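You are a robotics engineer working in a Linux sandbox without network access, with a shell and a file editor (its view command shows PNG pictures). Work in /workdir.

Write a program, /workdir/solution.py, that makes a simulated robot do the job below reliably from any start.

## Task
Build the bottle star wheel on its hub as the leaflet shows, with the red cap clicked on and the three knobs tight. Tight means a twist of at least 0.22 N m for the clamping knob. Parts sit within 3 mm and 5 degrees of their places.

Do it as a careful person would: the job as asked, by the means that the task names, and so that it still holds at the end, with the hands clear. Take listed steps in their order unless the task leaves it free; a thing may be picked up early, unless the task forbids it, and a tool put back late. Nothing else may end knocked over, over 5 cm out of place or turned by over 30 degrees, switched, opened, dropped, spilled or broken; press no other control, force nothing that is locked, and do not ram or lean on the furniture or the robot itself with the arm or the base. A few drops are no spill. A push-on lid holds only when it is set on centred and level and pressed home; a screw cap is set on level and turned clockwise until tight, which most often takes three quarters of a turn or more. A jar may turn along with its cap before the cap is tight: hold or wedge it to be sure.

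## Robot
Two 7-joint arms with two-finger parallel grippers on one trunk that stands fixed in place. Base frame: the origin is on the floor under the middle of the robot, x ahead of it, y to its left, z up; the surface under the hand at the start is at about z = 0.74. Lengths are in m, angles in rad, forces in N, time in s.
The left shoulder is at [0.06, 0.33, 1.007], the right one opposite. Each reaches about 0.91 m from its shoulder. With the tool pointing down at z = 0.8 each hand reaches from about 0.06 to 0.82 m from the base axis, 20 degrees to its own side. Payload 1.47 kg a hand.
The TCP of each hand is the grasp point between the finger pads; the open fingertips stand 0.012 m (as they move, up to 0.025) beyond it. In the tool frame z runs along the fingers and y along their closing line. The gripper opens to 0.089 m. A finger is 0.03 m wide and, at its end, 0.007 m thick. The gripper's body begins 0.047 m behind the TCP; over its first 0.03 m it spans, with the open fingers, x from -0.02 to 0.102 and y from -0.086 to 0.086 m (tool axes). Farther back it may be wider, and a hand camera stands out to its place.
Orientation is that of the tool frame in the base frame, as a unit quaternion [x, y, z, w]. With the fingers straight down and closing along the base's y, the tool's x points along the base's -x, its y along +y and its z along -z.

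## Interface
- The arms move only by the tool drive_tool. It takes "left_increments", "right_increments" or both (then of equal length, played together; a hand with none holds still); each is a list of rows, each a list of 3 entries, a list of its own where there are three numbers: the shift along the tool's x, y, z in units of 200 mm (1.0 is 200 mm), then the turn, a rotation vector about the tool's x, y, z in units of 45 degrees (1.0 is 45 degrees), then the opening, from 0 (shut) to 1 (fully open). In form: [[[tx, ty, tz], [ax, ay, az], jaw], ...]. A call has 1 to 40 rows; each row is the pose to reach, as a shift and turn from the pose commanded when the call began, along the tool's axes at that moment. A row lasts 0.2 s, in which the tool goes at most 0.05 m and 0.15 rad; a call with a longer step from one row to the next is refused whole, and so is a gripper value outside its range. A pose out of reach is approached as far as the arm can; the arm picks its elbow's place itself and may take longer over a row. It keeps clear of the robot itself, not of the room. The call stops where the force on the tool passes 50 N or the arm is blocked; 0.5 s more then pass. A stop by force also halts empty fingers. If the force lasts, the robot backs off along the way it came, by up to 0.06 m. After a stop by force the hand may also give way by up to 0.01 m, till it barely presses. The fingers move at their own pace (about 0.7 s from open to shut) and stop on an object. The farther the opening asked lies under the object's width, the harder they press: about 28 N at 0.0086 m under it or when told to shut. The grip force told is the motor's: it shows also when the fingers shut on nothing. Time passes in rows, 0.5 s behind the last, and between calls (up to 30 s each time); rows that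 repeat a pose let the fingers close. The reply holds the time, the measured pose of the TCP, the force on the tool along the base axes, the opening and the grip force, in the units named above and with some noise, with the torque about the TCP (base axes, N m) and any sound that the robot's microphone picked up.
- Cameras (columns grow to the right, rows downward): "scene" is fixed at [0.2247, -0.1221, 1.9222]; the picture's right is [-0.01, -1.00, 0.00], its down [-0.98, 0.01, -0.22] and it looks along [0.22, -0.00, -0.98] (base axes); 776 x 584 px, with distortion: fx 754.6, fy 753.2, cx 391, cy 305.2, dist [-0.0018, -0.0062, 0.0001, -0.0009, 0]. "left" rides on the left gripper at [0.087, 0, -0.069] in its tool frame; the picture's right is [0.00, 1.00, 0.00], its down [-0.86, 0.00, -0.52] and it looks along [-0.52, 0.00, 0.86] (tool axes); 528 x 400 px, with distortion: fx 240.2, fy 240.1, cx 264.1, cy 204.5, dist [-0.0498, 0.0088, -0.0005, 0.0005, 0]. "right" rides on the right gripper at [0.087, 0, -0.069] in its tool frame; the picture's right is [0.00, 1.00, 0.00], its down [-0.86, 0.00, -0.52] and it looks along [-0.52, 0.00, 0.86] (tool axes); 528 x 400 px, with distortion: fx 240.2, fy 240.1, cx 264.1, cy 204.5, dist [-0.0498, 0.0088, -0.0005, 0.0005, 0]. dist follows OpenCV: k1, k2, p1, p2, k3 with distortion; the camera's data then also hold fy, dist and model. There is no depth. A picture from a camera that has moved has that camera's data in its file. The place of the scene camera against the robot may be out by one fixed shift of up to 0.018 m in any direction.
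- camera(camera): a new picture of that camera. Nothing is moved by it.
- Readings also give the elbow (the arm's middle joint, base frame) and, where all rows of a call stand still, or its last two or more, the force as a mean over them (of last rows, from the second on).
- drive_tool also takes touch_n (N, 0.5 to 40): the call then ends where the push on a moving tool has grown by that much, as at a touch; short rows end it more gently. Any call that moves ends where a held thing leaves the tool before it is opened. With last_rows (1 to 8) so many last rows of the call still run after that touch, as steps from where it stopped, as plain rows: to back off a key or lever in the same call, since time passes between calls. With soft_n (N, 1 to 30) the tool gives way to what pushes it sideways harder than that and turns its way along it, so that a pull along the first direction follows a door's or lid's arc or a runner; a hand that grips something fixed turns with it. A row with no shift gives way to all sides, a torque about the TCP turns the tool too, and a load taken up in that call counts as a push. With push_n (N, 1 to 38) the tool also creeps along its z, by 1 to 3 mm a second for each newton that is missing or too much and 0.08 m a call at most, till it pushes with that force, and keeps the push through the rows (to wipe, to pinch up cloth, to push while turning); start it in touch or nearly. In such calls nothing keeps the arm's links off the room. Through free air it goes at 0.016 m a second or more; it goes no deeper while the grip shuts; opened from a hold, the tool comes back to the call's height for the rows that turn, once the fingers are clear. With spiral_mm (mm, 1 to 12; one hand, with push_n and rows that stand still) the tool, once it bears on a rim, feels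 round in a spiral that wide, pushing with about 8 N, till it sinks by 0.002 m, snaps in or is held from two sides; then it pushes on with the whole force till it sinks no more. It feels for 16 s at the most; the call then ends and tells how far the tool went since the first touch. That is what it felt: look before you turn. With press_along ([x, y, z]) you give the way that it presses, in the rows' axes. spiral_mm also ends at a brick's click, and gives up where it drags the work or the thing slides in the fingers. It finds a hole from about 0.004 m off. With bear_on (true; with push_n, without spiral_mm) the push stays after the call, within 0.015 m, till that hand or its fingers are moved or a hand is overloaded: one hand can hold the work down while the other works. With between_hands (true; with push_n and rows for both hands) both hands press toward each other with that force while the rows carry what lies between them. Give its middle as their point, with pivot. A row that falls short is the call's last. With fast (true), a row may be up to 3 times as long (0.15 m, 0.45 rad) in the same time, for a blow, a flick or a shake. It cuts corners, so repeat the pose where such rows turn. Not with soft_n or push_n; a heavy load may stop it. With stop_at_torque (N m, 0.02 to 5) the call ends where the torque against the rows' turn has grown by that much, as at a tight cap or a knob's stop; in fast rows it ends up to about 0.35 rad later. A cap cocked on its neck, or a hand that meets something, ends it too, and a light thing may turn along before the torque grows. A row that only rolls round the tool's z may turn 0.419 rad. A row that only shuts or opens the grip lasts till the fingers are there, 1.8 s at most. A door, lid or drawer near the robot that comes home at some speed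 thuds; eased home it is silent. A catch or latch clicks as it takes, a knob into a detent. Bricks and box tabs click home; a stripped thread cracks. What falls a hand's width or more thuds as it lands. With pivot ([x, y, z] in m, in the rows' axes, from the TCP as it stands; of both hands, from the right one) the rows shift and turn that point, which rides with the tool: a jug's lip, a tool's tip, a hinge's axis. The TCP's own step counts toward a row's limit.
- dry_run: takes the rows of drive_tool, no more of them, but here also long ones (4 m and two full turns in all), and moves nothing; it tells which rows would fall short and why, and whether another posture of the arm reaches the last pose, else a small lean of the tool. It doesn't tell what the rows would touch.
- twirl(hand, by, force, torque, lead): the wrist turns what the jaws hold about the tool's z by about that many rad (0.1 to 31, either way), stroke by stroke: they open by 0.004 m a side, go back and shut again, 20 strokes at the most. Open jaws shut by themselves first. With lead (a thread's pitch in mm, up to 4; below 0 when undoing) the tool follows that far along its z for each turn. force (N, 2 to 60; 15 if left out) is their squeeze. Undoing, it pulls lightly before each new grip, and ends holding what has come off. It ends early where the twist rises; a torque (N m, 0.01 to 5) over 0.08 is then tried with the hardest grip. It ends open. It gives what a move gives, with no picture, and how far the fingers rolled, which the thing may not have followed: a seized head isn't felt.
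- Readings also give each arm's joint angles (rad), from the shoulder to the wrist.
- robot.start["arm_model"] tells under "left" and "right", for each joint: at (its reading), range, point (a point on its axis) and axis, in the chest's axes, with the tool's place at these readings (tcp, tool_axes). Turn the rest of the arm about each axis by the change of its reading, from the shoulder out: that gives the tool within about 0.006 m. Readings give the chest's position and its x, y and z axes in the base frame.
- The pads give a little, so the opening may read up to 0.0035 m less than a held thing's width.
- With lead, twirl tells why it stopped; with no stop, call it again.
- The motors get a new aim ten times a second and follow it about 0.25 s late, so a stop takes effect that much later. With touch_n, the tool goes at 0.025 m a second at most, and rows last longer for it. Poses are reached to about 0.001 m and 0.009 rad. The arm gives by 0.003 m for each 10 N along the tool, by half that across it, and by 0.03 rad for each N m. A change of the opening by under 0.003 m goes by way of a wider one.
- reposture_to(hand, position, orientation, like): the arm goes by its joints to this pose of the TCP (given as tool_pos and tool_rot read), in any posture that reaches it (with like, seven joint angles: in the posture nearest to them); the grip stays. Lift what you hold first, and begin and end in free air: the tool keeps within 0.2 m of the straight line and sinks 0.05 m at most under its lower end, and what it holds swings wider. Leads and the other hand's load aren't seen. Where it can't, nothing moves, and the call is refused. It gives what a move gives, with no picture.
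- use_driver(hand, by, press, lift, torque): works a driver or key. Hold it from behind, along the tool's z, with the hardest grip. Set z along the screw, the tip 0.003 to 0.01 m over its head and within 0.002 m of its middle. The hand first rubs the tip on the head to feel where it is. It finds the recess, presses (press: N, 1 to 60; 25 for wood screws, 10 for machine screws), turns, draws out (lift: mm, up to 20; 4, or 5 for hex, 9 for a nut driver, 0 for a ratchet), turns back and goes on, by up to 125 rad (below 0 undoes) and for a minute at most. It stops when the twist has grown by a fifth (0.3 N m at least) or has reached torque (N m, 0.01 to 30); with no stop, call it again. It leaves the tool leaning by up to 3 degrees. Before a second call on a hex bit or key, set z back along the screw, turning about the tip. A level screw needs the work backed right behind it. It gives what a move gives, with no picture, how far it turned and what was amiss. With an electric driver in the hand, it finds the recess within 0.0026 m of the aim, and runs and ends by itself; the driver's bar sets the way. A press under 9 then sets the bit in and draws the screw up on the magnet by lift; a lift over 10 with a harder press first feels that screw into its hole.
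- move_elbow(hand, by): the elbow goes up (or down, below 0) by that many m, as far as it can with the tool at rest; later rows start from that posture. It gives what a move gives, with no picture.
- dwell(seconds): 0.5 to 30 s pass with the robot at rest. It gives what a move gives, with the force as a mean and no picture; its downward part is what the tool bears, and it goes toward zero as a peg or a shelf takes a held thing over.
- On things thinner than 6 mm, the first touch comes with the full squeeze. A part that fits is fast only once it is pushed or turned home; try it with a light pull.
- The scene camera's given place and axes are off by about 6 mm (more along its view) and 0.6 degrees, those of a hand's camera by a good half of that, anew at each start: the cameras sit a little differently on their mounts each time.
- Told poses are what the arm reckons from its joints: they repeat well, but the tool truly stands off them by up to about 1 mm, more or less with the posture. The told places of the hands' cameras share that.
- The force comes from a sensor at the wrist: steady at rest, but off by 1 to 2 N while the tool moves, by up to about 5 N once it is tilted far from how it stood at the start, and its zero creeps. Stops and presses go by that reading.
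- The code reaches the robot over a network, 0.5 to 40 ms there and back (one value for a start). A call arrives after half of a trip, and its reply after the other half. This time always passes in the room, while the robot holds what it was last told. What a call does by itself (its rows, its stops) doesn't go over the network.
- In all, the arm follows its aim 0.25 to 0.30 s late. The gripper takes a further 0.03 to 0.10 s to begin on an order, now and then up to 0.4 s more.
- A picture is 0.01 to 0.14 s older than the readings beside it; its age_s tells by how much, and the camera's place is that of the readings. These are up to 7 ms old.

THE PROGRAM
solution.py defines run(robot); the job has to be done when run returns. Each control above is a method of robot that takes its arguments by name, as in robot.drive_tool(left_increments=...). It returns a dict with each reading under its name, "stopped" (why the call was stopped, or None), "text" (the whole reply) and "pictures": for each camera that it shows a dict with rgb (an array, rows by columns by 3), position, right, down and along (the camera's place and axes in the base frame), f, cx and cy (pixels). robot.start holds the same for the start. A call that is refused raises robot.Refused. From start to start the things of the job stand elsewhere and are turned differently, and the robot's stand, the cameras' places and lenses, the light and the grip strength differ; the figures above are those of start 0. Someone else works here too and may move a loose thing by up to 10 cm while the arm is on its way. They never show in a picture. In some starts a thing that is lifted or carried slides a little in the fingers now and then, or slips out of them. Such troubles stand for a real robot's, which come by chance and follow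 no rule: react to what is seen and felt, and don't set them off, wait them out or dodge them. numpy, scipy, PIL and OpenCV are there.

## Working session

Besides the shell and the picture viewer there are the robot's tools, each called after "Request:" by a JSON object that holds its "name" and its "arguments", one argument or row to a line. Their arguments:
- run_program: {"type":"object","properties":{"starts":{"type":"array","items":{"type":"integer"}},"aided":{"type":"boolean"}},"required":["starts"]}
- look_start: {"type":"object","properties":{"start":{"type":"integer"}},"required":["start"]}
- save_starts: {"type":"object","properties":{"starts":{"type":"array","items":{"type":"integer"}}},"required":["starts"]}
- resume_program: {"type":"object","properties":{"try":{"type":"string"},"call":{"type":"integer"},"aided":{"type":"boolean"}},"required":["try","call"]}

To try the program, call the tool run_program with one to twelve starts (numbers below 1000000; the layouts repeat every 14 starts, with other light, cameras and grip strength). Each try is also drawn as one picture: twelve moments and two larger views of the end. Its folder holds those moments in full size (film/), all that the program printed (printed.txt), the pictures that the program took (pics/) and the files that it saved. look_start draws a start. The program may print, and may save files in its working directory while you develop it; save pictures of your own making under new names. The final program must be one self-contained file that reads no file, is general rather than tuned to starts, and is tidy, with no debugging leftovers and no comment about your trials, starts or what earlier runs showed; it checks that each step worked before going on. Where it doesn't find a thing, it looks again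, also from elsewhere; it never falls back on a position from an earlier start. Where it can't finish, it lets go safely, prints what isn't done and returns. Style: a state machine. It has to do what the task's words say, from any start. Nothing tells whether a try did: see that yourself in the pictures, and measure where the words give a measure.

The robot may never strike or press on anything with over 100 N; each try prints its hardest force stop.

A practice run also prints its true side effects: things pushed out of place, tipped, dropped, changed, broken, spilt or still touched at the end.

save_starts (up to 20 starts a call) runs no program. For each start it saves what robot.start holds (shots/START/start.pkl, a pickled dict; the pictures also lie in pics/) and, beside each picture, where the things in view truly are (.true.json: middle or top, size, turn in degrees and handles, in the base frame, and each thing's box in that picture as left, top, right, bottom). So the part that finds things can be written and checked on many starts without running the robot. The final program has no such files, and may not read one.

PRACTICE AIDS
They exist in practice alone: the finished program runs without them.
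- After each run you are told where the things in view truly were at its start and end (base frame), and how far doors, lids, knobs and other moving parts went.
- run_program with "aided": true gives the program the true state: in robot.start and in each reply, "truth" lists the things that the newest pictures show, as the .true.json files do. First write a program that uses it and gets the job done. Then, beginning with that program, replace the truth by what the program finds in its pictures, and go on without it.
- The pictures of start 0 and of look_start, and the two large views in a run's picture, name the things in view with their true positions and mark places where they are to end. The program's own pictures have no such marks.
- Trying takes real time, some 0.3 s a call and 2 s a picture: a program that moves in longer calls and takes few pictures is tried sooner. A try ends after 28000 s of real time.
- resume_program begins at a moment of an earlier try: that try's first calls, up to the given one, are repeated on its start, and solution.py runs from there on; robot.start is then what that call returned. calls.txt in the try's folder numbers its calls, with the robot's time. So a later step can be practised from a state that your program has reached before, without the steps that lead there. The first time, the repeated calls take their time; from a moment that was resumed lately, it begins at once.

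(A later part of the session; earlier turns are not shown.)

```bash
cd /workdir; cat dev/src/50_build*
```

```text
# ---------------------------------------------------------------- the state machine

MOST_SETBACKS = 10     # since a part was last fitted
MOST_MOVES = 30        # likewise
MOST_SURVEYS = 10
PAD_MIDDLE = frame((0, 0, 0.018))     # where the fingers squeeze a part, along the tool's axes
KNOB_TORQUE = 0.35     # N m, safely over the 0.22 that count as tight
KNOB_PITCH = 1.5       # mm


def grip_doubt(tool, pose, spreads):
    """A prior for a held thing, from spreads along and about the tool's axes in mm and degrees."""
    back, lever = tool[:3, :3].T, (tool @ PAD_MIDDLE - pose)[:3, 3]
    link = np.block([[back, back @ np.cross(lever, np.eye(3))], [np.zeros((3, 3)), back]])
    return link.T @ np.diag(1 / (np.array(spreads) * ([MM] * 3 + [DEG] * 3)) ** 2) @ link


class Builder:
    """Each state is a method that does one step, checks it and returns the next state."""

    def __init__(self, robot):
        self.bench = Bench(robot)
        self.plan = self.load = self.source = None     # the move in hand, the part held, and where it lay
        self.surveys = self.setbacks = self.moves = 0

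    @property
    def arm(self):
        return self.bench.arms[0]

    def run(self, state):
        while state:
            try:
                DEV.note("==", state.__name__)  #dev
                state = state()
            except Exception as trouble:
                DEV.note("TROUBLE", trouble, "" if isinstance(trouble, Trouble) else _tb.format_exc())  #dev
                print(f"Setback: {trouble}.")
                self.setbacks += 1
                state = self.recover

    # -- finding and choosing

    def survey(self):
        if self.surveys == MOST_SURVEYS:
            return self.finish
        self.surveys += 1
        self.bench.survey(self.surveys - 1)
        return self.examine

    def examine(self):
        """A close look at each part that is doubtful or not upright, and wherever a missing one may be."""
        bench = self.bench
        for thing in [thing for thing in bench.things if thing.loose and thing.shape in SMALL]:
            if thing in bench.things and (thing.merit < SURE or lean(thing.pose) > 12 * DEG):
                DEV.note("examine", thing.shape.name, thing.pose, thing.merit)  #dev
                bench.find_again(thing)
        for spot in bench.unsure[:6]:
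            if bench.missing(SMALL):
                DEV.note("examine spot", spot, [s.name for s in bench.missing(SMALL)])  #dev
                bench.inspect(np.r_[spot, TABLE_Z])
        DEV.things("KNOWN", bench.things)  #dev
        return self.survey if bench.missing(PARTS) and self.surveys == 1 else self.choose

    def choose(self):
        bench, self.plan = self.bench, None
        DEV.snapshot(self)  #dev
        seats, self.moves = bench.seats(), self.moves + 1
        if not seats or self.moves > MOST_MOVES or len(bench.fitted) >= STOP_AFTER:
            return self.finish
        parts = [thing for thing in bench.things if thing.loose and thing.shape is seats[0].shape]
        if not parts:
            return self.survey
        for thing, seat in product(parts, seats):
            if seat.bears(thing) and thing.merit > SURE and thing.shape not in (CAP, KNOB):
                return self.fitted(thing, seat)
        self.plan = bench.planner(self.setbacks).next_move(seats)
        DEV.note("PLAN", self.plan.arm.hand, self.plan.thing.shape.name, self.plan.thing.pose, "->", self.plan.goal, "seat" if self.plan.seat else "table", "w", self.plan.width * 1e3, "droop", self.plan.droop / DEG, "tool", self.plan.thing.pose @ self.plan.hold, "tilt", np.degrees(np.arcsin((self.plan.thing.pose @ self.plan.hold)[2, 0])))  #dev
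        return self.approach

    def fitted(self, thing, seat):
        self.bench.count_as_fitted(thing, seat)
        self.plan, self.setbacks, self.moves = None, 0, 0
        return self.uncover if thing.shape is PLATE and self.source is not None else self.choose

    def uncover(self):
        """A star plate may have hidden the riser that it lay on."""
        if self.bench.missing([RISER, RISER]):
            self.bench.inspect(self.source[:3, 3], large=[RISER, RISER])
        return self.choose

    # -- taking a part

    def approach(self):
        """Goes over the part and makes sure of its place."""
        bench, plan = self.bench, self.plan
        arm, thing = plan.arm, plan.thing
        bench.use(arm)
        arm.jaw = (plan.opening + 0.03) / FULL_OPEN
        beside, *across = plan.lookout
        bench.travel(arm, beside, then=across + line(across[-1], thing.pose @ plan.hold, 0.02, 0.1) + plan.way)
        views, others = [arm.look()], bench.others(thing)
        if arm.drive(across + across[-1:]):
            raise Trouble(f"the hand met something over the {thing.shape.name}")
        views.append(arm.look())
        fits = [fit(thing.shape, thing.pose @ about("z", turn * DEG), views, others, doubt(3, 0.7, 5), (8, 4, 2))
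                for turn in (range(-30, 30, 10) if thing.shape is DISC else [0])]
        pose = max(fits, key=lambda entry: entry[1])[0]
        score, change = merit(thing.shape, pose, views[1:], others), twist_to(thing.pose, pose)
        DEV.note("  seen", change * 1e3, score, np.array([entry[1] for entry in fits]))  #dev
        if score < 0.33 or not possible(thing.shape, pose, [other for other in others if other.shape is thing.shape]):
            bench.letdowns.append(thing.middle)
            raise Trouble(f"the {thing.shape.name} is not where it was")
        thing.pose = pose
        lack = bench.room(thing).lack(apply(pose @ plan.hold, hand_points(plan.opening)), 0)
        as_planned = np.linalg.norm(change[:3]) < 0.005 and abs(change[5]) < 15 * DEG and lack < 2 * MM
        return self.grip if as_planned else self.choose

    def grip(self):
        plan, arm = self.plan, self.arm
        grip = plan.thing.pose @ plan.hold
        way = way_out(grip)
        arm.slide(shifted(grip, way * (arm.aim[2, 3] - grip[2, 3]) / way[2]), 0.01, rest=1, jaw=plan.opening)
        stopped = arm.slide(grip, 0.005, rest=1, touch_n=6)
        if plan.thing.shape is WASHER and apply(inverse(plan.hold), WASHER.middle)[2] > fingertip(plan.width) and not stopped:
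            arm.slide(shifted(grip, -UP * 0.006), 0.001, touch_n=3)     # down to what it lies on
        if stopped and arm.pose[2, 3] > grip[2, 3] + 1.5 * MM:
            DEV.feel("  blocked", arm, stopped)  #dev
            raise Trouble(f"the fingers met something on the way down to the {plan.thing.shape.name}")
        arm.set_jaws(0)
        DEV.feel("  gripped", arm, stopped)  #dev
        if not -0.005 < arm.opening - plan.width < 0.0045:
            raise Trouble(f"the fingers did not close on the {plan.thing.shape.name} as they should")
        landed = inverse(grip) @ arm.pose
        plan.hold = plan.hold @ frame(landed[:3, 3] * (1, 0, 1))
        self.load, self.source, self.bench.rig.heard = plan.thing, plan.thing.pose, ""
        if plan.thing.shape in (CAP, KNOB) and plan.seat and plan.seat.bears(plan.thing, plan.seat.entry):
            return self.press_cap if plan.thing.shape is CAP else self.screw_knob
        return self.tip_plate if plan.thing.shape is PLATE else self.lift

    def lift(self):
        plan, arm = self.plan, self.arm
        self.carry(line(arm.aim, shifted(arm.aim, UP * 0.03), 0.008, 0.1))
        self.measure_hold(arm.look(), (0.6, 0.5, 0.6, 0.4, 1.2, 0.7))
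        return self.align if plan.seat else self.set_down

    def carry(self, path, **options):
        stopped = self.arm.drive(path + path[-1:], **options)
        if stopped:
            DEV.feel("  carry", self.arm, stopped)  #dev
            raise Trouble(f"the {self.load.shape.name} was held up or lost on its way")

    def measure_hold(self, view, spreads=(0.3, 0.3, 0.4, 0.2, 0.5, 0.4)):
        """Finds how the part sits in the fingers; it may have slid or turned there."""
        plan, shape = self.plan, self.load.shape
        if self.arm.opening < plan.width - 0.006:
            raise Trouble(f"the {shape.name} slipped out of the fingers")
        held = inverse(plan.hold)
        guesses = [(view.tool @ held, spreads, 0.1)]
        guesses += [(shifted(view.tool @ PAD_MIDDLE @ about("y", turn * DEG) @ inverse(PAD_MIDDLE) @ held, -UP * drop * MM),
                     (2, 0.5, 4, 0.5, 10, 1.5), 0) for drop, turn in product((0, 6), (0, -15, 15))]
        found = []
        for guess, widths, bonus in guesses:
            pose, score = fit(shape, guess, [view], (), grip_doubt(view.tool, guess, widths), (6, 3, 2))
            found.append((score + bonus, pose))
            if found[0][0] > 0.72:
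                break
        score, pose = max(found, key=lambda entry: entry[0])
        DEV.note("  hold", twist_to(held, inverse(view.tool) @ pose) * 1e3, np.array([entry[0] for entry in found]))  #dev
        if score < 0.3:
            raise Trouble(f"the {shape.name} does not show in the fingers")
        self.load.pose, plan.hold = pose, inverse(pose) @ view.tool

    # -- setting a part down on the table

    def set_down(self):
        bench, plan, arm, thing = self.bench, self.plan, self.arm, self.load
        above = shifted(plan.goal, UP * 0.02) @ plan.hold
        bench.travel(arm, above, plan.points(), thing, then=[plan.goal @ plan.hold])
        with suppress(Trouble):
            self.measure_hold(arm.look())
        arm.slide(shifted(plan.goal, UP * 0.008) @ plan.hold, 0.01)
        stopped = arm.slide(shifted(plan.goal, -UP * 0.01) @ plan.hold, 0.002, touch_n=3)
        DEV.feel("  landed", arm, stopped)  #dev
        DEV.note("  above table", (arm.pose @ inverse(plan.hold))[2, 3] * 1e3 - plan.goal[2, 3] * 1e3)  #dev
        thing.moves += 1
        thing.pose = plan.goal
        if lean(thing.pose) > 12 * DEG:
            return self.look_again
        self.let_go()
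        views, others = [arm.look()], bench.others(thing)
        pose = fit(thing.shape, thing.pose, views, others, doubt(3, 0.5, 15, 0.7), (8, 4, 2))[0]
        score = merit(thing.shape, pose, views, others)
        DEV.note("  set down", twist_to(thing.pose, pose) * 1e3, score)  #dev
        if score < SURE:
            return self.look_again
        thing.pose = pose
        return self.choose

    def let_go(self):
        """Opens the fingers, and rises until they are clear of everything."""
        arm, self.load = self.arm, None
        arm.set_jaws(max(self.plan.opening, arm.opening))
        lack = self.bench.room().lack(apply(arm.aim, hand_points(self.plan.opening + 0.03)), 8)
        arm.slide(shifted(arm.aim, UP * max(lack + 0.012, 0.035)), 0.012)
        arm.drive([arm.aim] * 2, jaw=self.plan.opening + 0.03)

    # -- fitting a small part

    def align(self):
        """Brings the part over its seat."""
        bench, plan, arm = self.bench, self.plan, self.arm
        above = shifted(plan.goal, UP * (plan.seat.entry - plan.seat.drop + 0.008)) @ plan.hold
        bench.travel(arm, above, plan.points(), self.load, then=line(above, plan.goal @ plan.hold, 0.02, 0.1))
        return self.insert

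    def insert(self):
        """Measures the part and its seat in one picture, and lowers it; if it sticks, feels its way."""
        bench, plan, arm, shape = self.bench, self.plan, self.arm, self.load.shape
        depth = plan.seat.entry - plan.seat.drop
        for attempt in range(4):
            view = arm.look()
            self.measure_hold(view)
            correction = bench.correction([view], self.load)
            entry, goal = (correction @ shifted(plan.goal, UP * rise) @ plan.hold for rise in (depth + 0.003, 0))
            arm.settle(entry)
            stopped = arm.slide(shifted(arm.aim, (goal - entry)[:3, 3]), 0.004, rest=1, touch_n=8)
            DEV.feel("  inserted", arm, stopped)  #dev
            DEV.note("  short", twist_to(goal, arm.pose) * 1e3)  #dev
            allowed = {WASHER: 0.005, CAP: 0.007, KNOB: 0.009}.get(shape, 0.002)
            if arm.pose[2, 3] - goal[2, 3] > allowed and shape is not WASHER:
                if arm.pose[2, 3] - goal[2, 3] < depth - 0.006:
                    arm.push(18, 8, soft_n=3)
                elif attempt:
                    arm.push(10, 2, spiral_mm=3)
                DEV.note("  short", twist_to(goal, arm.pose) * 1e3)  #dev
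            seated = arm.pose[2, 3] - goal[2, 3] < max(allowed, 0.005) + 0.001
            if seated and shape is WASHER:
                with suppress(Trouble):
                    self.measure_hold(arm.look())
                held = arm.pose @ inverse(plan.hold)
                seated = lean(held) < 12 * DEG and held[2, 3] < plan.goal[2, 3] + 0.007
            if seated:
                return {CAP: self.press_cap, KNOB: self.screw_knob}.get(shape, self.release)
            self.carry(line(arm.aim, shifted(arm.aim, UP * (entry[2, 3] + 0.005 - arm.aim[2, 3])), 0.006, 0.1))
        raise Trouble(f"the {shape.name} does not go onto its seat")

    def release(self):
        self.plan.thing.pose = frame(self.plan.seat.pose[:3, 3], self.plan.goal[:3, :3])
        self.let_go()
        return self.check

    def press_cap(self):
        """Presses the cap until it clicks; if no click is heard, a light pull tells whether it is fast."""
        arm = self.arm
        for newtons in (25, 35):
            arm.push(newtons, 8)
            if any(sound in self.bench.rig.heard for sound in ("snap", "click")):
                return self.release
        if arm.slide(shifted(arm.aim, UP * 0.005), 0.001, touch_n=5):
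            return self.release
        raise Trouble("the red cap did not click on")

    def screw_knob(self):
        """Turns the knob till it is tight and down on its seat; if it binds higher up, backs it off."""
        plan, arm, seat = self.plan, self.arm, self.plan.seat.pose[:3, 3]
        plan.thing.pose, self.load, by = shifted(plan.goal, UP * 0.005), None, 10.4
        for _ in range(12):
            stopped = self.bench.rig.call("twirl", hand=arm.hand, by=by, force=20, torque=KNOB_TORQUE, lead=np.copysign(KNOB_PITCH, by))
            DEV.feel("  twirled", arm, stopped)  #dev
            arm.aim, by = arm.pose, 10.4
            arm.drive([arm.aim] * 2, jaw=plan.width + 0.018)
            top = tool_down(seat + UP * KNOB.height, heading(arm.pose) + np.pi)
            if "rose to the torque" in (stopped or ""):
                if self.feel_down_to(top) < 0.003:
                    self.let_go()
                    return self.fitted(plan.thing, plan.seat)
                by = -2 * np.pi
            arm.settle(shifted(top, UP * (fingertip(plan.width) - 0.0055)), 0.6 * MM)
        raise Trouble("the knob does not come tight on its seat")

    def feel_down_to(self, top):
        """How much higher than this pose the shut fingertips meet something."""
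        arm, opening, touch = self.arm, self.arm.opening, shifted(top, UP * fingertip(0))
        arm.slide(shifted(touch, UP * 0.016), 0.008, rest=1)
        arm.set_jaws(0)
        stopped = arm.slide(shifted(touch, -UP * 0.004), 0.0015, touch_n=4)
        height = arm.pose[2, 3] - touch[2, 3]
        DEV.feel("  felt top %.1f" % (height * 1e3), arm, stopped)  #dev
        arm.slide(shifted(touch, UP * 0.016), 0.008, rest=1)
        arm.set_jaws(opening)
        return height

    def check(self):
        """Sees that the part sits on its seat."""
        bench, thing = self.bench, self.plan.thing
        views, others = [self.arm.look()], bench.others(thing)
        for closer in (False, True):
            views = bench.views_round(thing.middle) if closer else views
            expected = bench.correction(views, thing) @ thing.pose
            pose = fit(thing.shape, expected, views, others, doubt(0.7, 1, 10, 2), (5, 3, 2))[0]
            score, error = merit(thing.shape, pose, views, others), twist_to(expected, pose)
            DEV.note("  CHECK", thing.shape.name, error * 1e3, score)  #dev
            if score > 0.33 and np.linalg.norm(error[:3]) < 0.0025 and np.linalg.norm(error[3:5]) < 4 * DEG:
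                return self.fitted(thing, self.plan.seat)
        raise Trouble(f"the {thing.shape.name} does not sit on its seat")

    # -- fitting a star plate

    def measure_swivel(self, swivels=None):
        """Finds how the plate sits in the fingers; gives how far it has swivelled there, if that shows."""
        plan, view, found = self.plan, self.arm.look(), []
        if self.arm.opening < 0.015:
            raise Trouble("the star plate slipped out of the fingers")
        for swivel in swivels or range(0, int(95 - plan.droop / DEG), 8):
            guess = view.tool @ inverse(plan.hold) @ drooped(swivel * DEG)
            found.append(fit(PLATE, guess, [view], (), grip_doubt(view.tool, guess, (4, 1, 4, 1, 8, 2)), (24, 12, 6, 3, 2)))
            if found[-1][1] > 0.55:
                break
        pose, score = max(found, key=lambda entry: entry[1])
        hold = inverse(pose) @ view.tool
        swivel = turn_of((hold @ inverse(plan.hold))[:3, :3])[1]
        DEV.note("  swivel", swivel / DEG, twist_to(plan.hold, drooped(swivel) @ hold) * 1e3, np.array([entry[1] for entry in found]), "op", self.arm.opening * 1e3)  #dev
        if score < 0.3:
            return None
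        self.load.pose, plan.hold = pose, drooped(swivel) @ hold
        return swivel

    def on_stud_tops(self):
        return shifted(self.plan.goal, UP * (TABLE_Z + STUD_TOP - self.plan.goal[2, 3]))

    def lay_plate(self, level, prop, least):
        """Brings the hanging plate over a place, sees how steeply it hangs, and levels it there on its prop."""
        bench, plan, arm = self.bench, self.plan, self.arm
        down, points = levelling(level, plan.hold, plan.droop, least, prop), hanging_points(plan.hold, plan.droop)
        over = shifted(down[0], UP * max(0, bench.room(self.load).height(down[0], points, 0) - down[0][2, 3]))
        bench.travel(arm, over, points, self.load, 0, line(over, down[0], 0.025, 0.1) + down, 0.6)
        for _ in range(3):
            swivel = self.measure_swivel()
            swivel = max(least, 85 * DEG - plan.droop if swivel is None else swivel + 5 * DEG)
            down = levelling(level, plan.hold, plan.droop, swivel, prop)
            over = shifted(down[0], UP * max(0, over[2, 3] - down[0][2, 3]))
            self.carry(line(arm.aim, over, 0.012, 0.06))
            if not arm.drive(line(over, down[0], 0.005, 0.1) + down[:1], touch_n=8):
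                return arm.drive(down + down[-1:], touch_n=12)
            DEV.feel("  plate met", arm)  #dev
            self.carry(line(arm.aim, over, 0.01, 0.1))
        raise Trouble("the star plate meets something on its way down")

    def tip_plate(self):
        self.carry(tipping(self.bench.room(self.load), self.source, self.plan.hold, self.plan.droop))
        self.measure_swivel()
        return self.level_plate

    def level_plate(self):
        stopped = self.lay_plate(self.on_stud_tops(), STUD_CIRCLE, 60 * DEG - self.plan.droop)
        if stopped:
            DEV.feel("  levelling", self.arm, stopped)  #dev
            raise Trouble("the star plate does not come level on the studs")
        return self.lower_plate

    def lower_plate(self):
        plan, arm = self.plan, self.arm
        for attempt in range(4):
            if self.measure_swivel((0, 4, -4, 8)) is None:
                raise Trouble("the star plate does not show in the fingers")
            entry, goal = shifted(self.on_stud_tops(), UP * MM) @ plan.hold, plan.goal @ plan.hold
            arm.settle(entry)
            stopped = arm.slide(shifted(arm.aim, (goal - entry)[:3, 3]), 0.004, rest=1, touch_n=12)
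            DEV.feel("  lowered", arm, stopped)  #dev
            DEV.note("  short", twist_to(goal, arm.pose) * 1e3)  #dev
            if arm.pose[2, 3] < (goal[2, 3] + 0.005 if attempt < 2 else entry[2, 3] - 0.016):
                return self.release
            self.carry(line(arm.aim, shifted(arm.aim, UP * (entry[2, 3] - arm.aim[2, 3])), 0.004, 0.1))
        raise Trouble("the star plate does not go onto the studs")

    # -- setbacks and the end

    def recover(self):
        """Frees the hand, and goes on with a new look at the part that was being handled."""
        if self.load:
            with suppress(Trouble):
                self.arm.set_jaws(0)
            if self.arm.opening > 0.002:
                return self.put_back
            self.load.pose, self.load = self.arm.pose @ inverse(self.plan.hold), None
        if self.setbacks > MOST_SETBACKS:
            return self.finish
        return self.look_again if self.plan else self.survey

    def put_back(self):
        """Returns the part to where it lay; a second time, or a plate on the studs, it lowers it in place."""
        plan, arm, thing = self.plan, self.arm, self.load
        source, self.source = self.source, None
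        thing.pose = arm.pose @ inverse(plan.hold)
        if source is not None and thing.shape is not PLATE:
            plan.goal, plan.seat = source, None
            return self.set_down
        if source is not None and not plan.seat.bears(thing, plan.seat.entry + 0.01):
            self.lay_plate(source, PLATE.radius, 0)
        else:
            self.load = None
            arm.slide(shifted(arm.aim, UP * (TABLE_Z - arm.aim[2, 3])), 0.005, touch_n=5)
        thing.pose = arm.pose @ inverse(plan.hold)
        return self.look_again

    def look_again(self):
        """Looks for the part round where it was last, and then over the whole table."""
        thing, fell = self.plan.thing, self.plan.thing.middle[2] > TABLE_Z + 0.06
        self.let_go()
        self.plan = None
        self.bench.find_again(thing)
        lost = self.bench.missing([thing.shape] * PARTS.count(thing.shape))
        return self.survey if lost or fell and thing.shape is PLATE else self.choose

    def finish(self):
        """Takes the hands out of the way, and tells how things stand."""
        bench = self.bench
        with suppress(Trouble):
            if self.plan:
                self.let_go()
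        for arm in bench.arms:
            with suppress(Trouble):
                bench.park(arm)
        left = Counter(shape.name for shape in PARTS) - Counter(thing.shape.name for thing in bench.fitted)
        print("Not fitted: " + ", ".join(f"{count} x {name}" for name, count in left.items()) if left else "The star wheel is built.")


def run(robot):
    builder = Builder(robot)
    builder.run(builder.survey)
```

```bash
cd /workdir; cat dev/src/25_finder.py
```

```text
# ---------------------------------------------------------------- the table as a map

TABLE_Z = 0.74
AREA = np.array([(0.12, -0.95), (0.92, 0.80)])
OWN_PAINTS = {HUB: ("bright", "slate"), RAIL: ("wood",), TRAY: ("wood",), RISER: ("wood",),
              PLATE: ("orange",), DISC: ("blue", "slate"), PAD: ("green",), CAP: ("red",),
              WASHER: ("brass", "bright", "wood", "orange"), SPACER: ("bright", "dark", "grey", "wood", "brass", "orange"),
              KNOB: ("dark", "grey", "bright")}
TELLTALES = {SPACER: ("bright", (0.05, 0.2, 0.82, 0.92)), KNOB: ("dark", (0.02, 0.07, 1, 2)),
             WASHER: ("brass", (0.05, 0.2, 1, 2))}
FIXTURES = (HUB, RAIL, TRAY, RISER)
SURE, LIKELY = 0.42, 0.3      # merits from which a thing counts as found, and as worth a closer look


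def cells(points, size):
    """The row and column in a map of the area for each point."""
    last = np.rint((AREA[1] - AREA[0]) / size).astype(int) - 1
    index = np.clip(np.rint((points[..., :2] - AREA[0]) / size).astype(int), 0, last)
    return index[..., 0], index[..., 1]


def centres(size):
    rows, columns = np.rint((AREA[1] - AREA[0]) / size).astype(int)
    return AREA[0] + size * np.stack(np.mgrid[:rows, :columns], -1)


def round_brush(radius):
    return cv2.getStructuringElement(cv2.MORPH_ELLIPSE, (2 * radius + 1, 2 * radius + 1))


def relief(things):
    """The height of the things over the table, in cells of a millimetre."""
    heights = np.zeros(np.rint((AREA[1] - AREA[0]) / MM).astype(int), np.float32)
    for thing in things:
        points = apply(thing.pose, thing.shape.dense)
        np.maximum.at(heights, cells(points, MM), (points[:, 2] - TABLE_Z).astype(np.float32))
    return heights


def silhouette(thing, view, first=0):
    mask = np.zeros(view.size[::-1], np.uint8)
    if (thing.middle - view.camera[:3, 3]) @ view.camera[:3, 2] > 0.02:
        for prism in thing.shape.prisms[first:]:
            loop = prism.loops[0]
            ends = [view.project(apply(thing.pose, np.c_[loop, np.full(len(loop), z)])).astype(np.int32)
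                    for z in (prism.z0, prism.z1)]
            for polygon in ends + list(np.stack([*ends, *np.roll(ends[::-1], 1, 1)], 1)):
                cv2.fillPoly(mask, [polygon], 1)
    return mask


# ---------------------------------------------------------------- finding things

def attitudes(shape, standing):
    """The ways in which a shape may stand, or else lie, lean or stand on its head."""
    def turns(fold):
        return np.arange(0, 360 / fold, 15) if fold else [0]

    lying = {PAD: list(product((65, 90, 115), (0, 90, 180, 270))), KNOB: [(70, 0), (90, 0), (150, 0)],
             CAP: [(25, 0), (90, 0)], SPACER: [(45, 0), (68, 0), (90, 0)], WASHER: [(25, 0), (50, 0), (75, 0)]}[shape]
    if standing:
        ways = [(yaw, 0, 0) for yaw in turns(shape.fold)]
    else:
        ways = [(yaw, tilt, roll) for tilt, roll in lying for yaw in turns(2 if (shape, tilt) == (SPACER, 90) else 1)]
        ways += [(yaw, 180, 0) for yaw in turns(shape.fold) if shape not in (SPACER, WASHER)]
    return [(upright(0, yaw * DEG) @ about("y", tilt * DEG) @ about("z", roll * DEG))[:3, :3] for yaw, tilt, roll in ways]


def share_of(paints, shape, pose, views, others):
    """How much of a shape shows in these paints."""
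    right = total = 0
    points = apply(pose, shape.skin[::max(1, len(shape.skin) // 150)])
    points += 0.1 * (points.mean(0) - points)
    for view in views:
        pixels = view.project(points)
        seen = view.sees(pixels) & ~hidden_by(others, points, view.camera[:3, 3])
        right += np.isin(view.sample(view.paints, pixels[seen], cv2.INTER_NEAREST), list(map(PAINTS.index, paints))).sum()
        total += seen.sum()
    return right / max(total, 1)


def right_way_round(pose, views):
    """A factor on the merit of the cap: its open end has a dark middle, and its closed end has none."""
    votes = 0
    for view in views:
        facing = unit(view.camera[:3, 3] - pose[:3, 3]) @ pose[:3, 2]
        rings = view.project(apply(pose, [np.c_[circle(radius * MM), np.full(32, CAP.height * (facing > 0))] for radius in (3.5, 11.5)]))
        middle, rim = np.median(view.sample(view.tones, rings)[..., 0], 1) + 1
        votes += facing ** 3 * np.clip(middle / rim - 0.85, -0.15, 0.15) * view.sees(rings).all()
    return np.interp(votes, (-0.02, 0), (0.3, 1))


def merit(shape, pose, views, others):
    """How well the views bear out a pose: the share of edges found, less any wrong colour."""
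    outlines = [Outline(shape, pose, view, others, 2) for view in views]
    colour = min(1, 0.25 + share_of(OWN_PAINTS[shape], shape, pose, views, others))
    return agreement([o for o in outlines if len(o.points)], pose) * colour * (right_way_round(pose, views) if shape is CAP else 1)


def credit(shape, pose, views, others):
    """A factor on the merit of a plain part: a spacer glints in places, a knob has dark sides, a washer is golden."""
    if shape not in TELLTALES:
        return 1
    paint, bounds = TELLTALES[shape]
    return np.interp(share_of([paint], shape, pose, views, others), bounds, (0.6, 1, 1, 0.6))


def best_views(views, point, others, count):
    """The views that show the point largest and unhidden."""
    def rank(view):
        pixel = view.project(point[None])
        ring = pixel + 12 * circle(1, sides=4)
        shown = view.sees(np.vstack([pixel, ring])).mean() - 0.5 * hidden_by(others, point[None], view.camera[:3, 3])[0]
        return shown / np.linalg.norm(view.camera[:3, 3] - point)

    ranks = np.array([rank(view) for view in views])
    return [views[k] for k in np.argsort(-ranks)[:count] if ranks[k] > 0]


def search(shape, spot, floors, views, ways, span):
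    """Tries each attitude at all places round the spot; gives the poses, the best first."""
    steps = np.arange(-span, span + 1, 2) * MM
    shifts = np.stack(np.meshgrid(steps, steps, np.array(floors) - floors[0]), -1).reshape(-1, 3)
    own = [view.painted(*OWN_PAINTS[shape]) * 1.0 - view.painted("grey") for view in views]
    found = []
    for axes in ways:
        pose = shape.resting(axes, spot, floors[0])
        middle = apply(pose, shape.middle)
        inside = apply(pose, shape.skin[::max(1, len(shape.skin) // 40)])
        scores, weight = np.zeros(len(shifts)), 10
        for view, paint in zip(views, own):
            outline = Outline(shape, pose, view)
            stride = max(1, len(outline.pixels) // 80)
            moved = view.project(middle + shifts) - view.project(middle)

            def near(pixels):
                index = np.clip(np.rint(pixels + moved[:, None]).astype(int), 0, view.size - 1)
                return index[..., 1], index[..., 0]

            if len(outline.pixels):
                way = np.rint(np.arctan2(*outline.normals[::stride].T[::-1]) * 8 / np.pi).astype(int) % 8
                score = view.guides[(way, *near(outline.pixels[::stride]))].mean(1) / 100
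                if shape.colour:
                    score += 0.4 * paint[near(view.project(inside))].mean(1)
                scores += len(outline.pixels) * score
                weight += len(outline.pixels)
        found.append((scores.max() / weight, shifted(pose, shifts[scores.argmax()])))
    return [pose for _, pose in sorted(found, key=lambda entry: -entry[0])]


def squared(shape, pose):
    """The nearest pose in which the shape stands square, either way up, or lies level."""
    angle = wrapped(lean(pose), np.pi / 2)
    axes = turned(unit(np.cross(pose[:3, 2], UP)) * angle) @ pose[:3, :3]
    return frame(apply(pose, shape.middle) - axes @ shape.middle, axes)


def refine(shape, pose, views, others, reaches=(4, 2)):
    """Fits a pose, square to the table unless a lean fits clearly better; gives it and its merit."""
    prior = doubt(5, 0.02, 10, 1 if shape is HUB else 0.1) if shape in FIXTURES else doubt(5, 10)
    pose = fit(shape, pose, views, others, prior, reaches)[0]
    found = [(pose, merit(shape, pose, views, others))]
    if shape not in FIXTURES and abs(wrapped(lean(pose), np.pi / 2)) < min(12 * DEG, 2.5 * MM / shape.reach):
        pose = fit(shape, squared(shape, pose), views, others, doubt(3, 0.05, 5), (2,))[0]
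        found.append((pose, merit(shape, pose, views, others) + 0.02))
    if shape is CAP:
        found.append((CAP.turned_over(pose), merit(CAP, CAP.turned_over(pose), views, others)))
    return max(found, key=lambda entry: entry[1])


def lookalikes(shape, pose):
    """Other poses in which a pad or a knob that does not stand would look much the same."""
    if shape is KNOB:
        return [pose @ about("z", angle * DEG) for angle in (20, 40)]
    ends = [frame((0, 0, height)) @ about("x", np.pi) for height in (0.040, 0.056, 0.072)]
    ends += [frame((0, 0, height)) for height in (-0.016, 0, 0.016)]
    return [pose @ end @ about("z", angle) for end in ends for angle in (0, np.pi)] if shape is PAD else []


def possible(shape, pose, others):
    """Whether a thing can be there: not inside the table or another thing, nor round another thing."""
    def inside(one, other):
        inner = one.middle + 0.8 * (one.skin - one.middle)
        twins = one.shape is other.shape and np.linalg.norm(one.middle - other.middle) < 9 * MM
        return twins or np.mean(other.shape.distance(apply(inverse(other.pose), inner)) < 0) > 0.2

    thing = Thing(shape, pose)
    near = [other for other in others if np.linalg.norm(other.middle - thing.middle) < other.shape.reach + shape.reach]
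    sunken = thing.skin[:, 2].min() < TABLE_Z - max(7 * MM, 0.2 * shape.radius)
    return not sunken and not any(inside(thing, other) or inside(other, thing) for other in near)


class Finder:
    """Looks for things in a set of views, leaving aside what the known things explain.

    Hints are guesses to try; letdowns are places where a close look did not bear out a find.
    """

    CELL = 3 * MM

    def __init__(self, views, known, hints=(), letdowns=()):
        self.views, self.known, self.hints, self.letdowns = views, [], hints, letdowns
        self.grid = centres(self.CELL)
        self.layers, self.unsure = {}, []
        self.begun = any(thing.shape is PLATE and not thing.loose for thing in known)     # the hub's flange is hidden
        self.covered, self.plain, self.taken = ([np.zeros(view.size[::-1], bool) for view in views] for _ in range(3))
        for thing in known:
            self.explain(thing)

    def explain(self, thing):
        """Marks the pixels that the thing takes up, those in which it shows, and their surroundings."""
        self.known.append(thing)
        for view, covered, plain, taken in zip(self.views, self.covered, self.plain, self.taken):
            mask = silhouette(thing, view)
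            taken |= cv2.erode(mask, round_brush(2)) * bool(thing.shape.colour) > 0
            mask = cv2.dilate(mask, round_brush(3)) > 0
            own, whole = view.painted(*OWN_PAINTS[thing.shape]), thing.shape.radius < 0.03
            if thing.shape is HUB:
                own, whole = view.painted("slate"), cv2.dilate(silhouette(thing, view, 1 + self.begun), round_brush(2)) > 0
            own |= whole & ~view.painted("red", "brass", "green")
            covered |= mask & own
            plain |= mask & (cv2.dilate(own.astype(np.uint8), round_brush(3)) > 0)

    @cached_property
    def decks(self):
        """The height of the broad raised tops on which a part may have come to lie."""
        heights = relief([thing for thing in self.known if thing.shape in (HUB, PLATE, DISC)])[cells(self.grid, MM)]
        for change in (cv2.MORPH_CLOSE, cv2.MORPH_OPEN):
            heights = cv2.morphologyEx(heights, change, round_brush(7 if change == cv2.MORPH_OPEN else 4))
        return heights * (heights > 0.02)

    def from_above(self, images, level, raised=False):
        """The mean of what the views show at each cell, at this height over the table or the decks."""
        if (level, raised) not in self.layers:
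            self.layers = dict(list(self.layers.items())[-2:])
            points = np.dstack([self.grid, np.full(self.grid.shape[:2], TABLE_Z + level * MM + (self.decks if raised else 0))])
            maps = [np.int16(np.rint(view.project(points))) for view in self.views]
            seen = sum(cv2.remap(view.clear, m, None, cv2.INTER_NEAREST) for view, m in zip(self.views, maps))
            self.layers[level, raised] = maps, seen
        maps, seen = self.layers[level, raised]
        total = sum(cv2.remap((image * view.clear).astype(np.float32), m, None, cv2.INTER_NEAREST)
                    for image, view, m in zip(images, self.views, maps))
        return total / (seen + 0.5)

    def coloured(self, *paints):
        return [view.painted(*paints) & ~covered for view, covered in zip(self.views, self.covered)]

    def large(self, shape):
        """The best match for a large thing, as its pose and its merit."""
        level = {PLATE: 28, RISER: 17}.get(shape, 8)
        paint = self.from_above(self.coloured(*OWN_PAINTS[shape]), level)
        bare = self.from_above([view.painted("grey") for view in self.views], level)
        reach = int(shape.radius / self.CELL) + 8
        offsets = self.CELL * np.stack(np.mgrid[-reach:reach + 1, -reach:reach + 1], -1)
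        fold = {HUB: 4, RAIL: 2}.get(shape, shape.fold)
        scores, yaws, found = np.full(paint.shape, -9.0), np.zeros(paint.shape), [(None, 0)]
        found += [refine(shape, hint.pose, best_views(self.views, hint.middle, [], 4), self.known, (8, 4, 2))
                  for hint in self.hints if hint.shape is shape]
        for yaw in np.arange(0, 2 * np.pi / fold, min(10 * DEG, 0.008 / shape.radius)) if fold else [0]:
            gap = shape.prisms[0].flat_distance(spun(offsets, -yaw))
            inside, band = ((mask / mask.sum()).astype(np.float32) for mask in (gap < 0, (gap > 0) & (gap < 0.018)))
            score = cv2.filter2D(paint - bare, -1, inside) - cv2.filter2D(paint - 0.5 * bare, -1, band)
            scores, yaws = np.maximum(scores, score), np.where(score > scores, yaw, yaws)
        for _ in range(3):
            cell = np.unravel_index(scores.argmax(), scores.shape)
            spot = self.grid[cell]
            views = best_views(self.views, np.r_[spot, TABLE_Z + level * MM], [], 9 if shape is RAIL else 4)
            turns = np.arange(fold) * 2 * np.pi / fold if shape.fold == 1 else [0]
            found += [refine(shape, upright((*spot, TABLE_Z + floor), yaws[cell] + turn), views, self.known, (12, 8, 4, 2))
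                      for floor in ((0, 18 * MM) if shape is PLATE else (0,)) for turn in turns]
            found = [entry for entry in found if entry[1] == 0 or possible(shape, entry[0], self.known)]
            if max(entry[1] for entry in found) > 0.45:
                break
            scores[np.linalg.norm(self.grid - spot, axis=2) < shape.radius] = -9
        return max(found, key=lambda entry: entry[1])

    def unexplained(self):
        """Where the views show small edges or colours that no known thing accounts for."""
        images = []
        for view, covered, plain, taken in zip(self.views, self.covered, self.plain, self.taken):
            strange = ~view.painted("grey", "unseen") & ~plain
            wide = cv2.morphologyEx(strange.astype(np.uint8), cv2.MORPH_CLOSE, round_brush(3))
            wide = cv2.dilate(cv2.morphologyEx(wide, cv2.MORPH_OPEN, round_brush(24)), round_brush(5))
            marks = ((view.edges > 50) | taken) & ~plain | view.painted("bright") & ~covered
            images.append(cv2.dilate((marks & (wide == 0)).astype(np.uint8), round_brush(2)))
        return images

    def evidence(self, shapes):
        """Where the views agree that one of these small things is on the table."""
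        images = self.coloured(shapes[0].colour) if shapes[0].colour else self.unexplained()
        bars = [cv2.line(np.zeros((33, 33), np.uint8), end, (32 - end[0], 32 - end[1]), 1)
                for end in np.rint(16 + circle(16, sides=24)[:12]).astype(int).tolist()]
        layers = [cv2.GaussianBlur(self.from_above(images, level, True), (0, 0), 2.2) for level in (10, 22, 36)]
        return np.max([layer - 0.8 * np.max([cv2.morphologyEx(layer, cv2.MORPH_OPEN, bar) for bar in bars], 0)
                       for layer in layers], 0)

    def ground(self, hub):
        """Masks of the cells: the open table top, and the leaflet that stands behind the hub."""
        bare = self.from_above([view.painted("grey") | plain for view, plain in zip(self.views, self.plain)], 0)
        other = self.from_above([~view.painted("grey") & ~plain for view, plain in zip(self.views, self.plain)], 0)
        edges = self.from_above([cv2.dilate(np.uint8((view.edges > 30) & ~plain), round_brush(3))
                                 for view, plain in zip(self.views, self.plain)], 0)
        patches = ndimage.label(cv2.morphologyEx(np.uint8(bare > other + 1.5 * edges), cv2.MORPH_OPEN, round_brush(4)))[0]
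        patches = patches == np.bincount(patches[patches > 0]).argmax()
        top = np.zeros(bare.shape, np.uint8)
        cv2.fillConvexPoly(top, cv2.convexHull(cv2.findNonZero(np.uint8(patches))), 1)
        behind = (self.grid[..., 0] > hub[0] + 0.12) & (np.abs(self.grid[..., 1] - hub[1]) < 0.45)
        wall = cv2.morphologyEx(np.uint8((other > 3 * bare) & behind), cv2.MORPH_CLOSE, round_brush(2))
        wall = cv2.morphologyEx(wall, cv2.MORPH_OPEN, np.ones((13, 13)))
        for outline in cv2.findContours(wall, cv2.RETR_EXTERNAL, cv2.CHAIN_APPROX_SIMPLE)[0]:
            cv2.fillConvexPoly(wall, cv2.convexHull(outline), 1)
        return top > cv2.dilate(np.maximum.accumulate(wall), np.ones((15, 15))), wall > 0

    def small(self, shapes, spot):
        """The best match near the spot among these shapes, as a loose thing, or None."""
        near = [thing for thing in self.known if (thing.shape.radius > 0.03 or thing.shape is CAP)
                and np.linalg.norm(thing.middle[:2] - spot) < thing.shape.reach + 0.02]
        heights = relief(near)[cells(spot + np.vstack([circle(r * MM, sides=8) for r in (4, 8, 13)]), MM)]
        floors = TABLE_Z + np.unique(np.round(np.percentile(heights, [0, 40, 85]) / (4 * MM))) * 4 * MM
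        if WASHER in shapes and any(thing.shape is RAIL for thing in near):
            floors = np.union1d(floors, TABLE_Z + PEG_SHOULDER)
        views = best_views(self.views, np.r_[spot, floors[-1] + 0.02], self.known, 5)
        found = []

        def consider(shape, poses, highest=None):
            for pose in poses:
                pose, score = refine(shape, pose, views, self.known)
                score *= 0.85 ** sum(np.linalg.norm(place - apply(pose, shape.middle)) < 0.025 for place in self.letdowns)
                if highest:
                    score *= credit(shape, pose, views, self.known) * (apply(pose, shape.skin)[:, 2].min() < highest)
                if score and possible(shape, pose, self.known):
                    found.append(Thing(shape, pose, True, score * (1 if len(views) > 1 else 0.8)))
            found.sort(key=lambda thing: -thing.merit)

        for hint in self.hints if views else ():
            if hint.shape in shapes and np.linalg.norm(hint.middle[:2] - spot) < hint.shape.reach:
                consider(hint.shape, [hint.pose])
        for standing in (True, False) if views else ():
            for shape in shapes:
                poses = search(shape, spot, floors, views, attitudes(shape, standing), 18 if shape is PAD else 12)
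                consider(shape, poses[:(4 if standing else 12) if shape is PAD else (2 if standing else 5)], floors[-1] + 6 * MM)
            if shapes[0].colour and found and found[0].merit > 0.66:
                break
        if found and found[0].merit > 0.25 and lean(found[0].pose) > 12 * DEG:
            consider(found[0].shape, lookalikes(found[0].shape, found[0].pose), floors[-1] + 6 * MM)
        return found[0] if found else None

    def spots(self, shapes, where):
        """Where to look and for which of these shapes, the likeliest places first."""
        yield from ((hint.middle[:2], [hint.shape]) for hint in self.hints if hint.shape in shapes)
        allowed, count, misses = where.copy(), None, 0
        while misses < 40:
            if count != len(self.known):
                evidence, count = self.evidence(shapes), len(self.known)
            if (evidence * allowed).max() < 0.1:
                return
            spot = self.grid.reshape(-1, 2)[(evidence * allowed).argmax()]
            allowed[np.linalg.norm(self.grid - spot, axis=2) < 0.016] = False
            yield spot, shapes
            misses += count == len(self.known)

    def gather(self, missing, where):
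        """Finds as many of the missing small shapes as it can, on the cells of this mask."""
        missing, things = list(missing), []

        def take(thing):
            things.append(thing)
            missing.remove(thing.shape)
            self.explain(thing)

        for kinds in ((PAD,), (CAP,), (WASHER,), (SPACER, KNOB)):
            doubtful = []
            for spot, shapes in self.spots(kinds, where) if set(kinds) & set(missing) else ():
                wanted = [shape for shape in shapes if shape in missing]
                thing = self.small(wanted, spot) if wanted and where[cells(spot, self.CELL)] else None
                if thing and where[cells(thing.middle, self.CELL)]:
                    if thing.merit > SURE:
                        take(thing)
                    else:
                        doubtful.append((thing, spot))
                if not set(kinds) & set(missing):
                    break
            for thing, spot in sorted(doubtful, key=lambda entry: -entry[0].merit):
                if thing.merit > LIKELY and thing.shape in missing and possible(thing.shape, thing.pose, self.known):
                    take(thing)
                elif set(kinds) & set(missing):
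                    self.unsure.append(spot)
        return things
```

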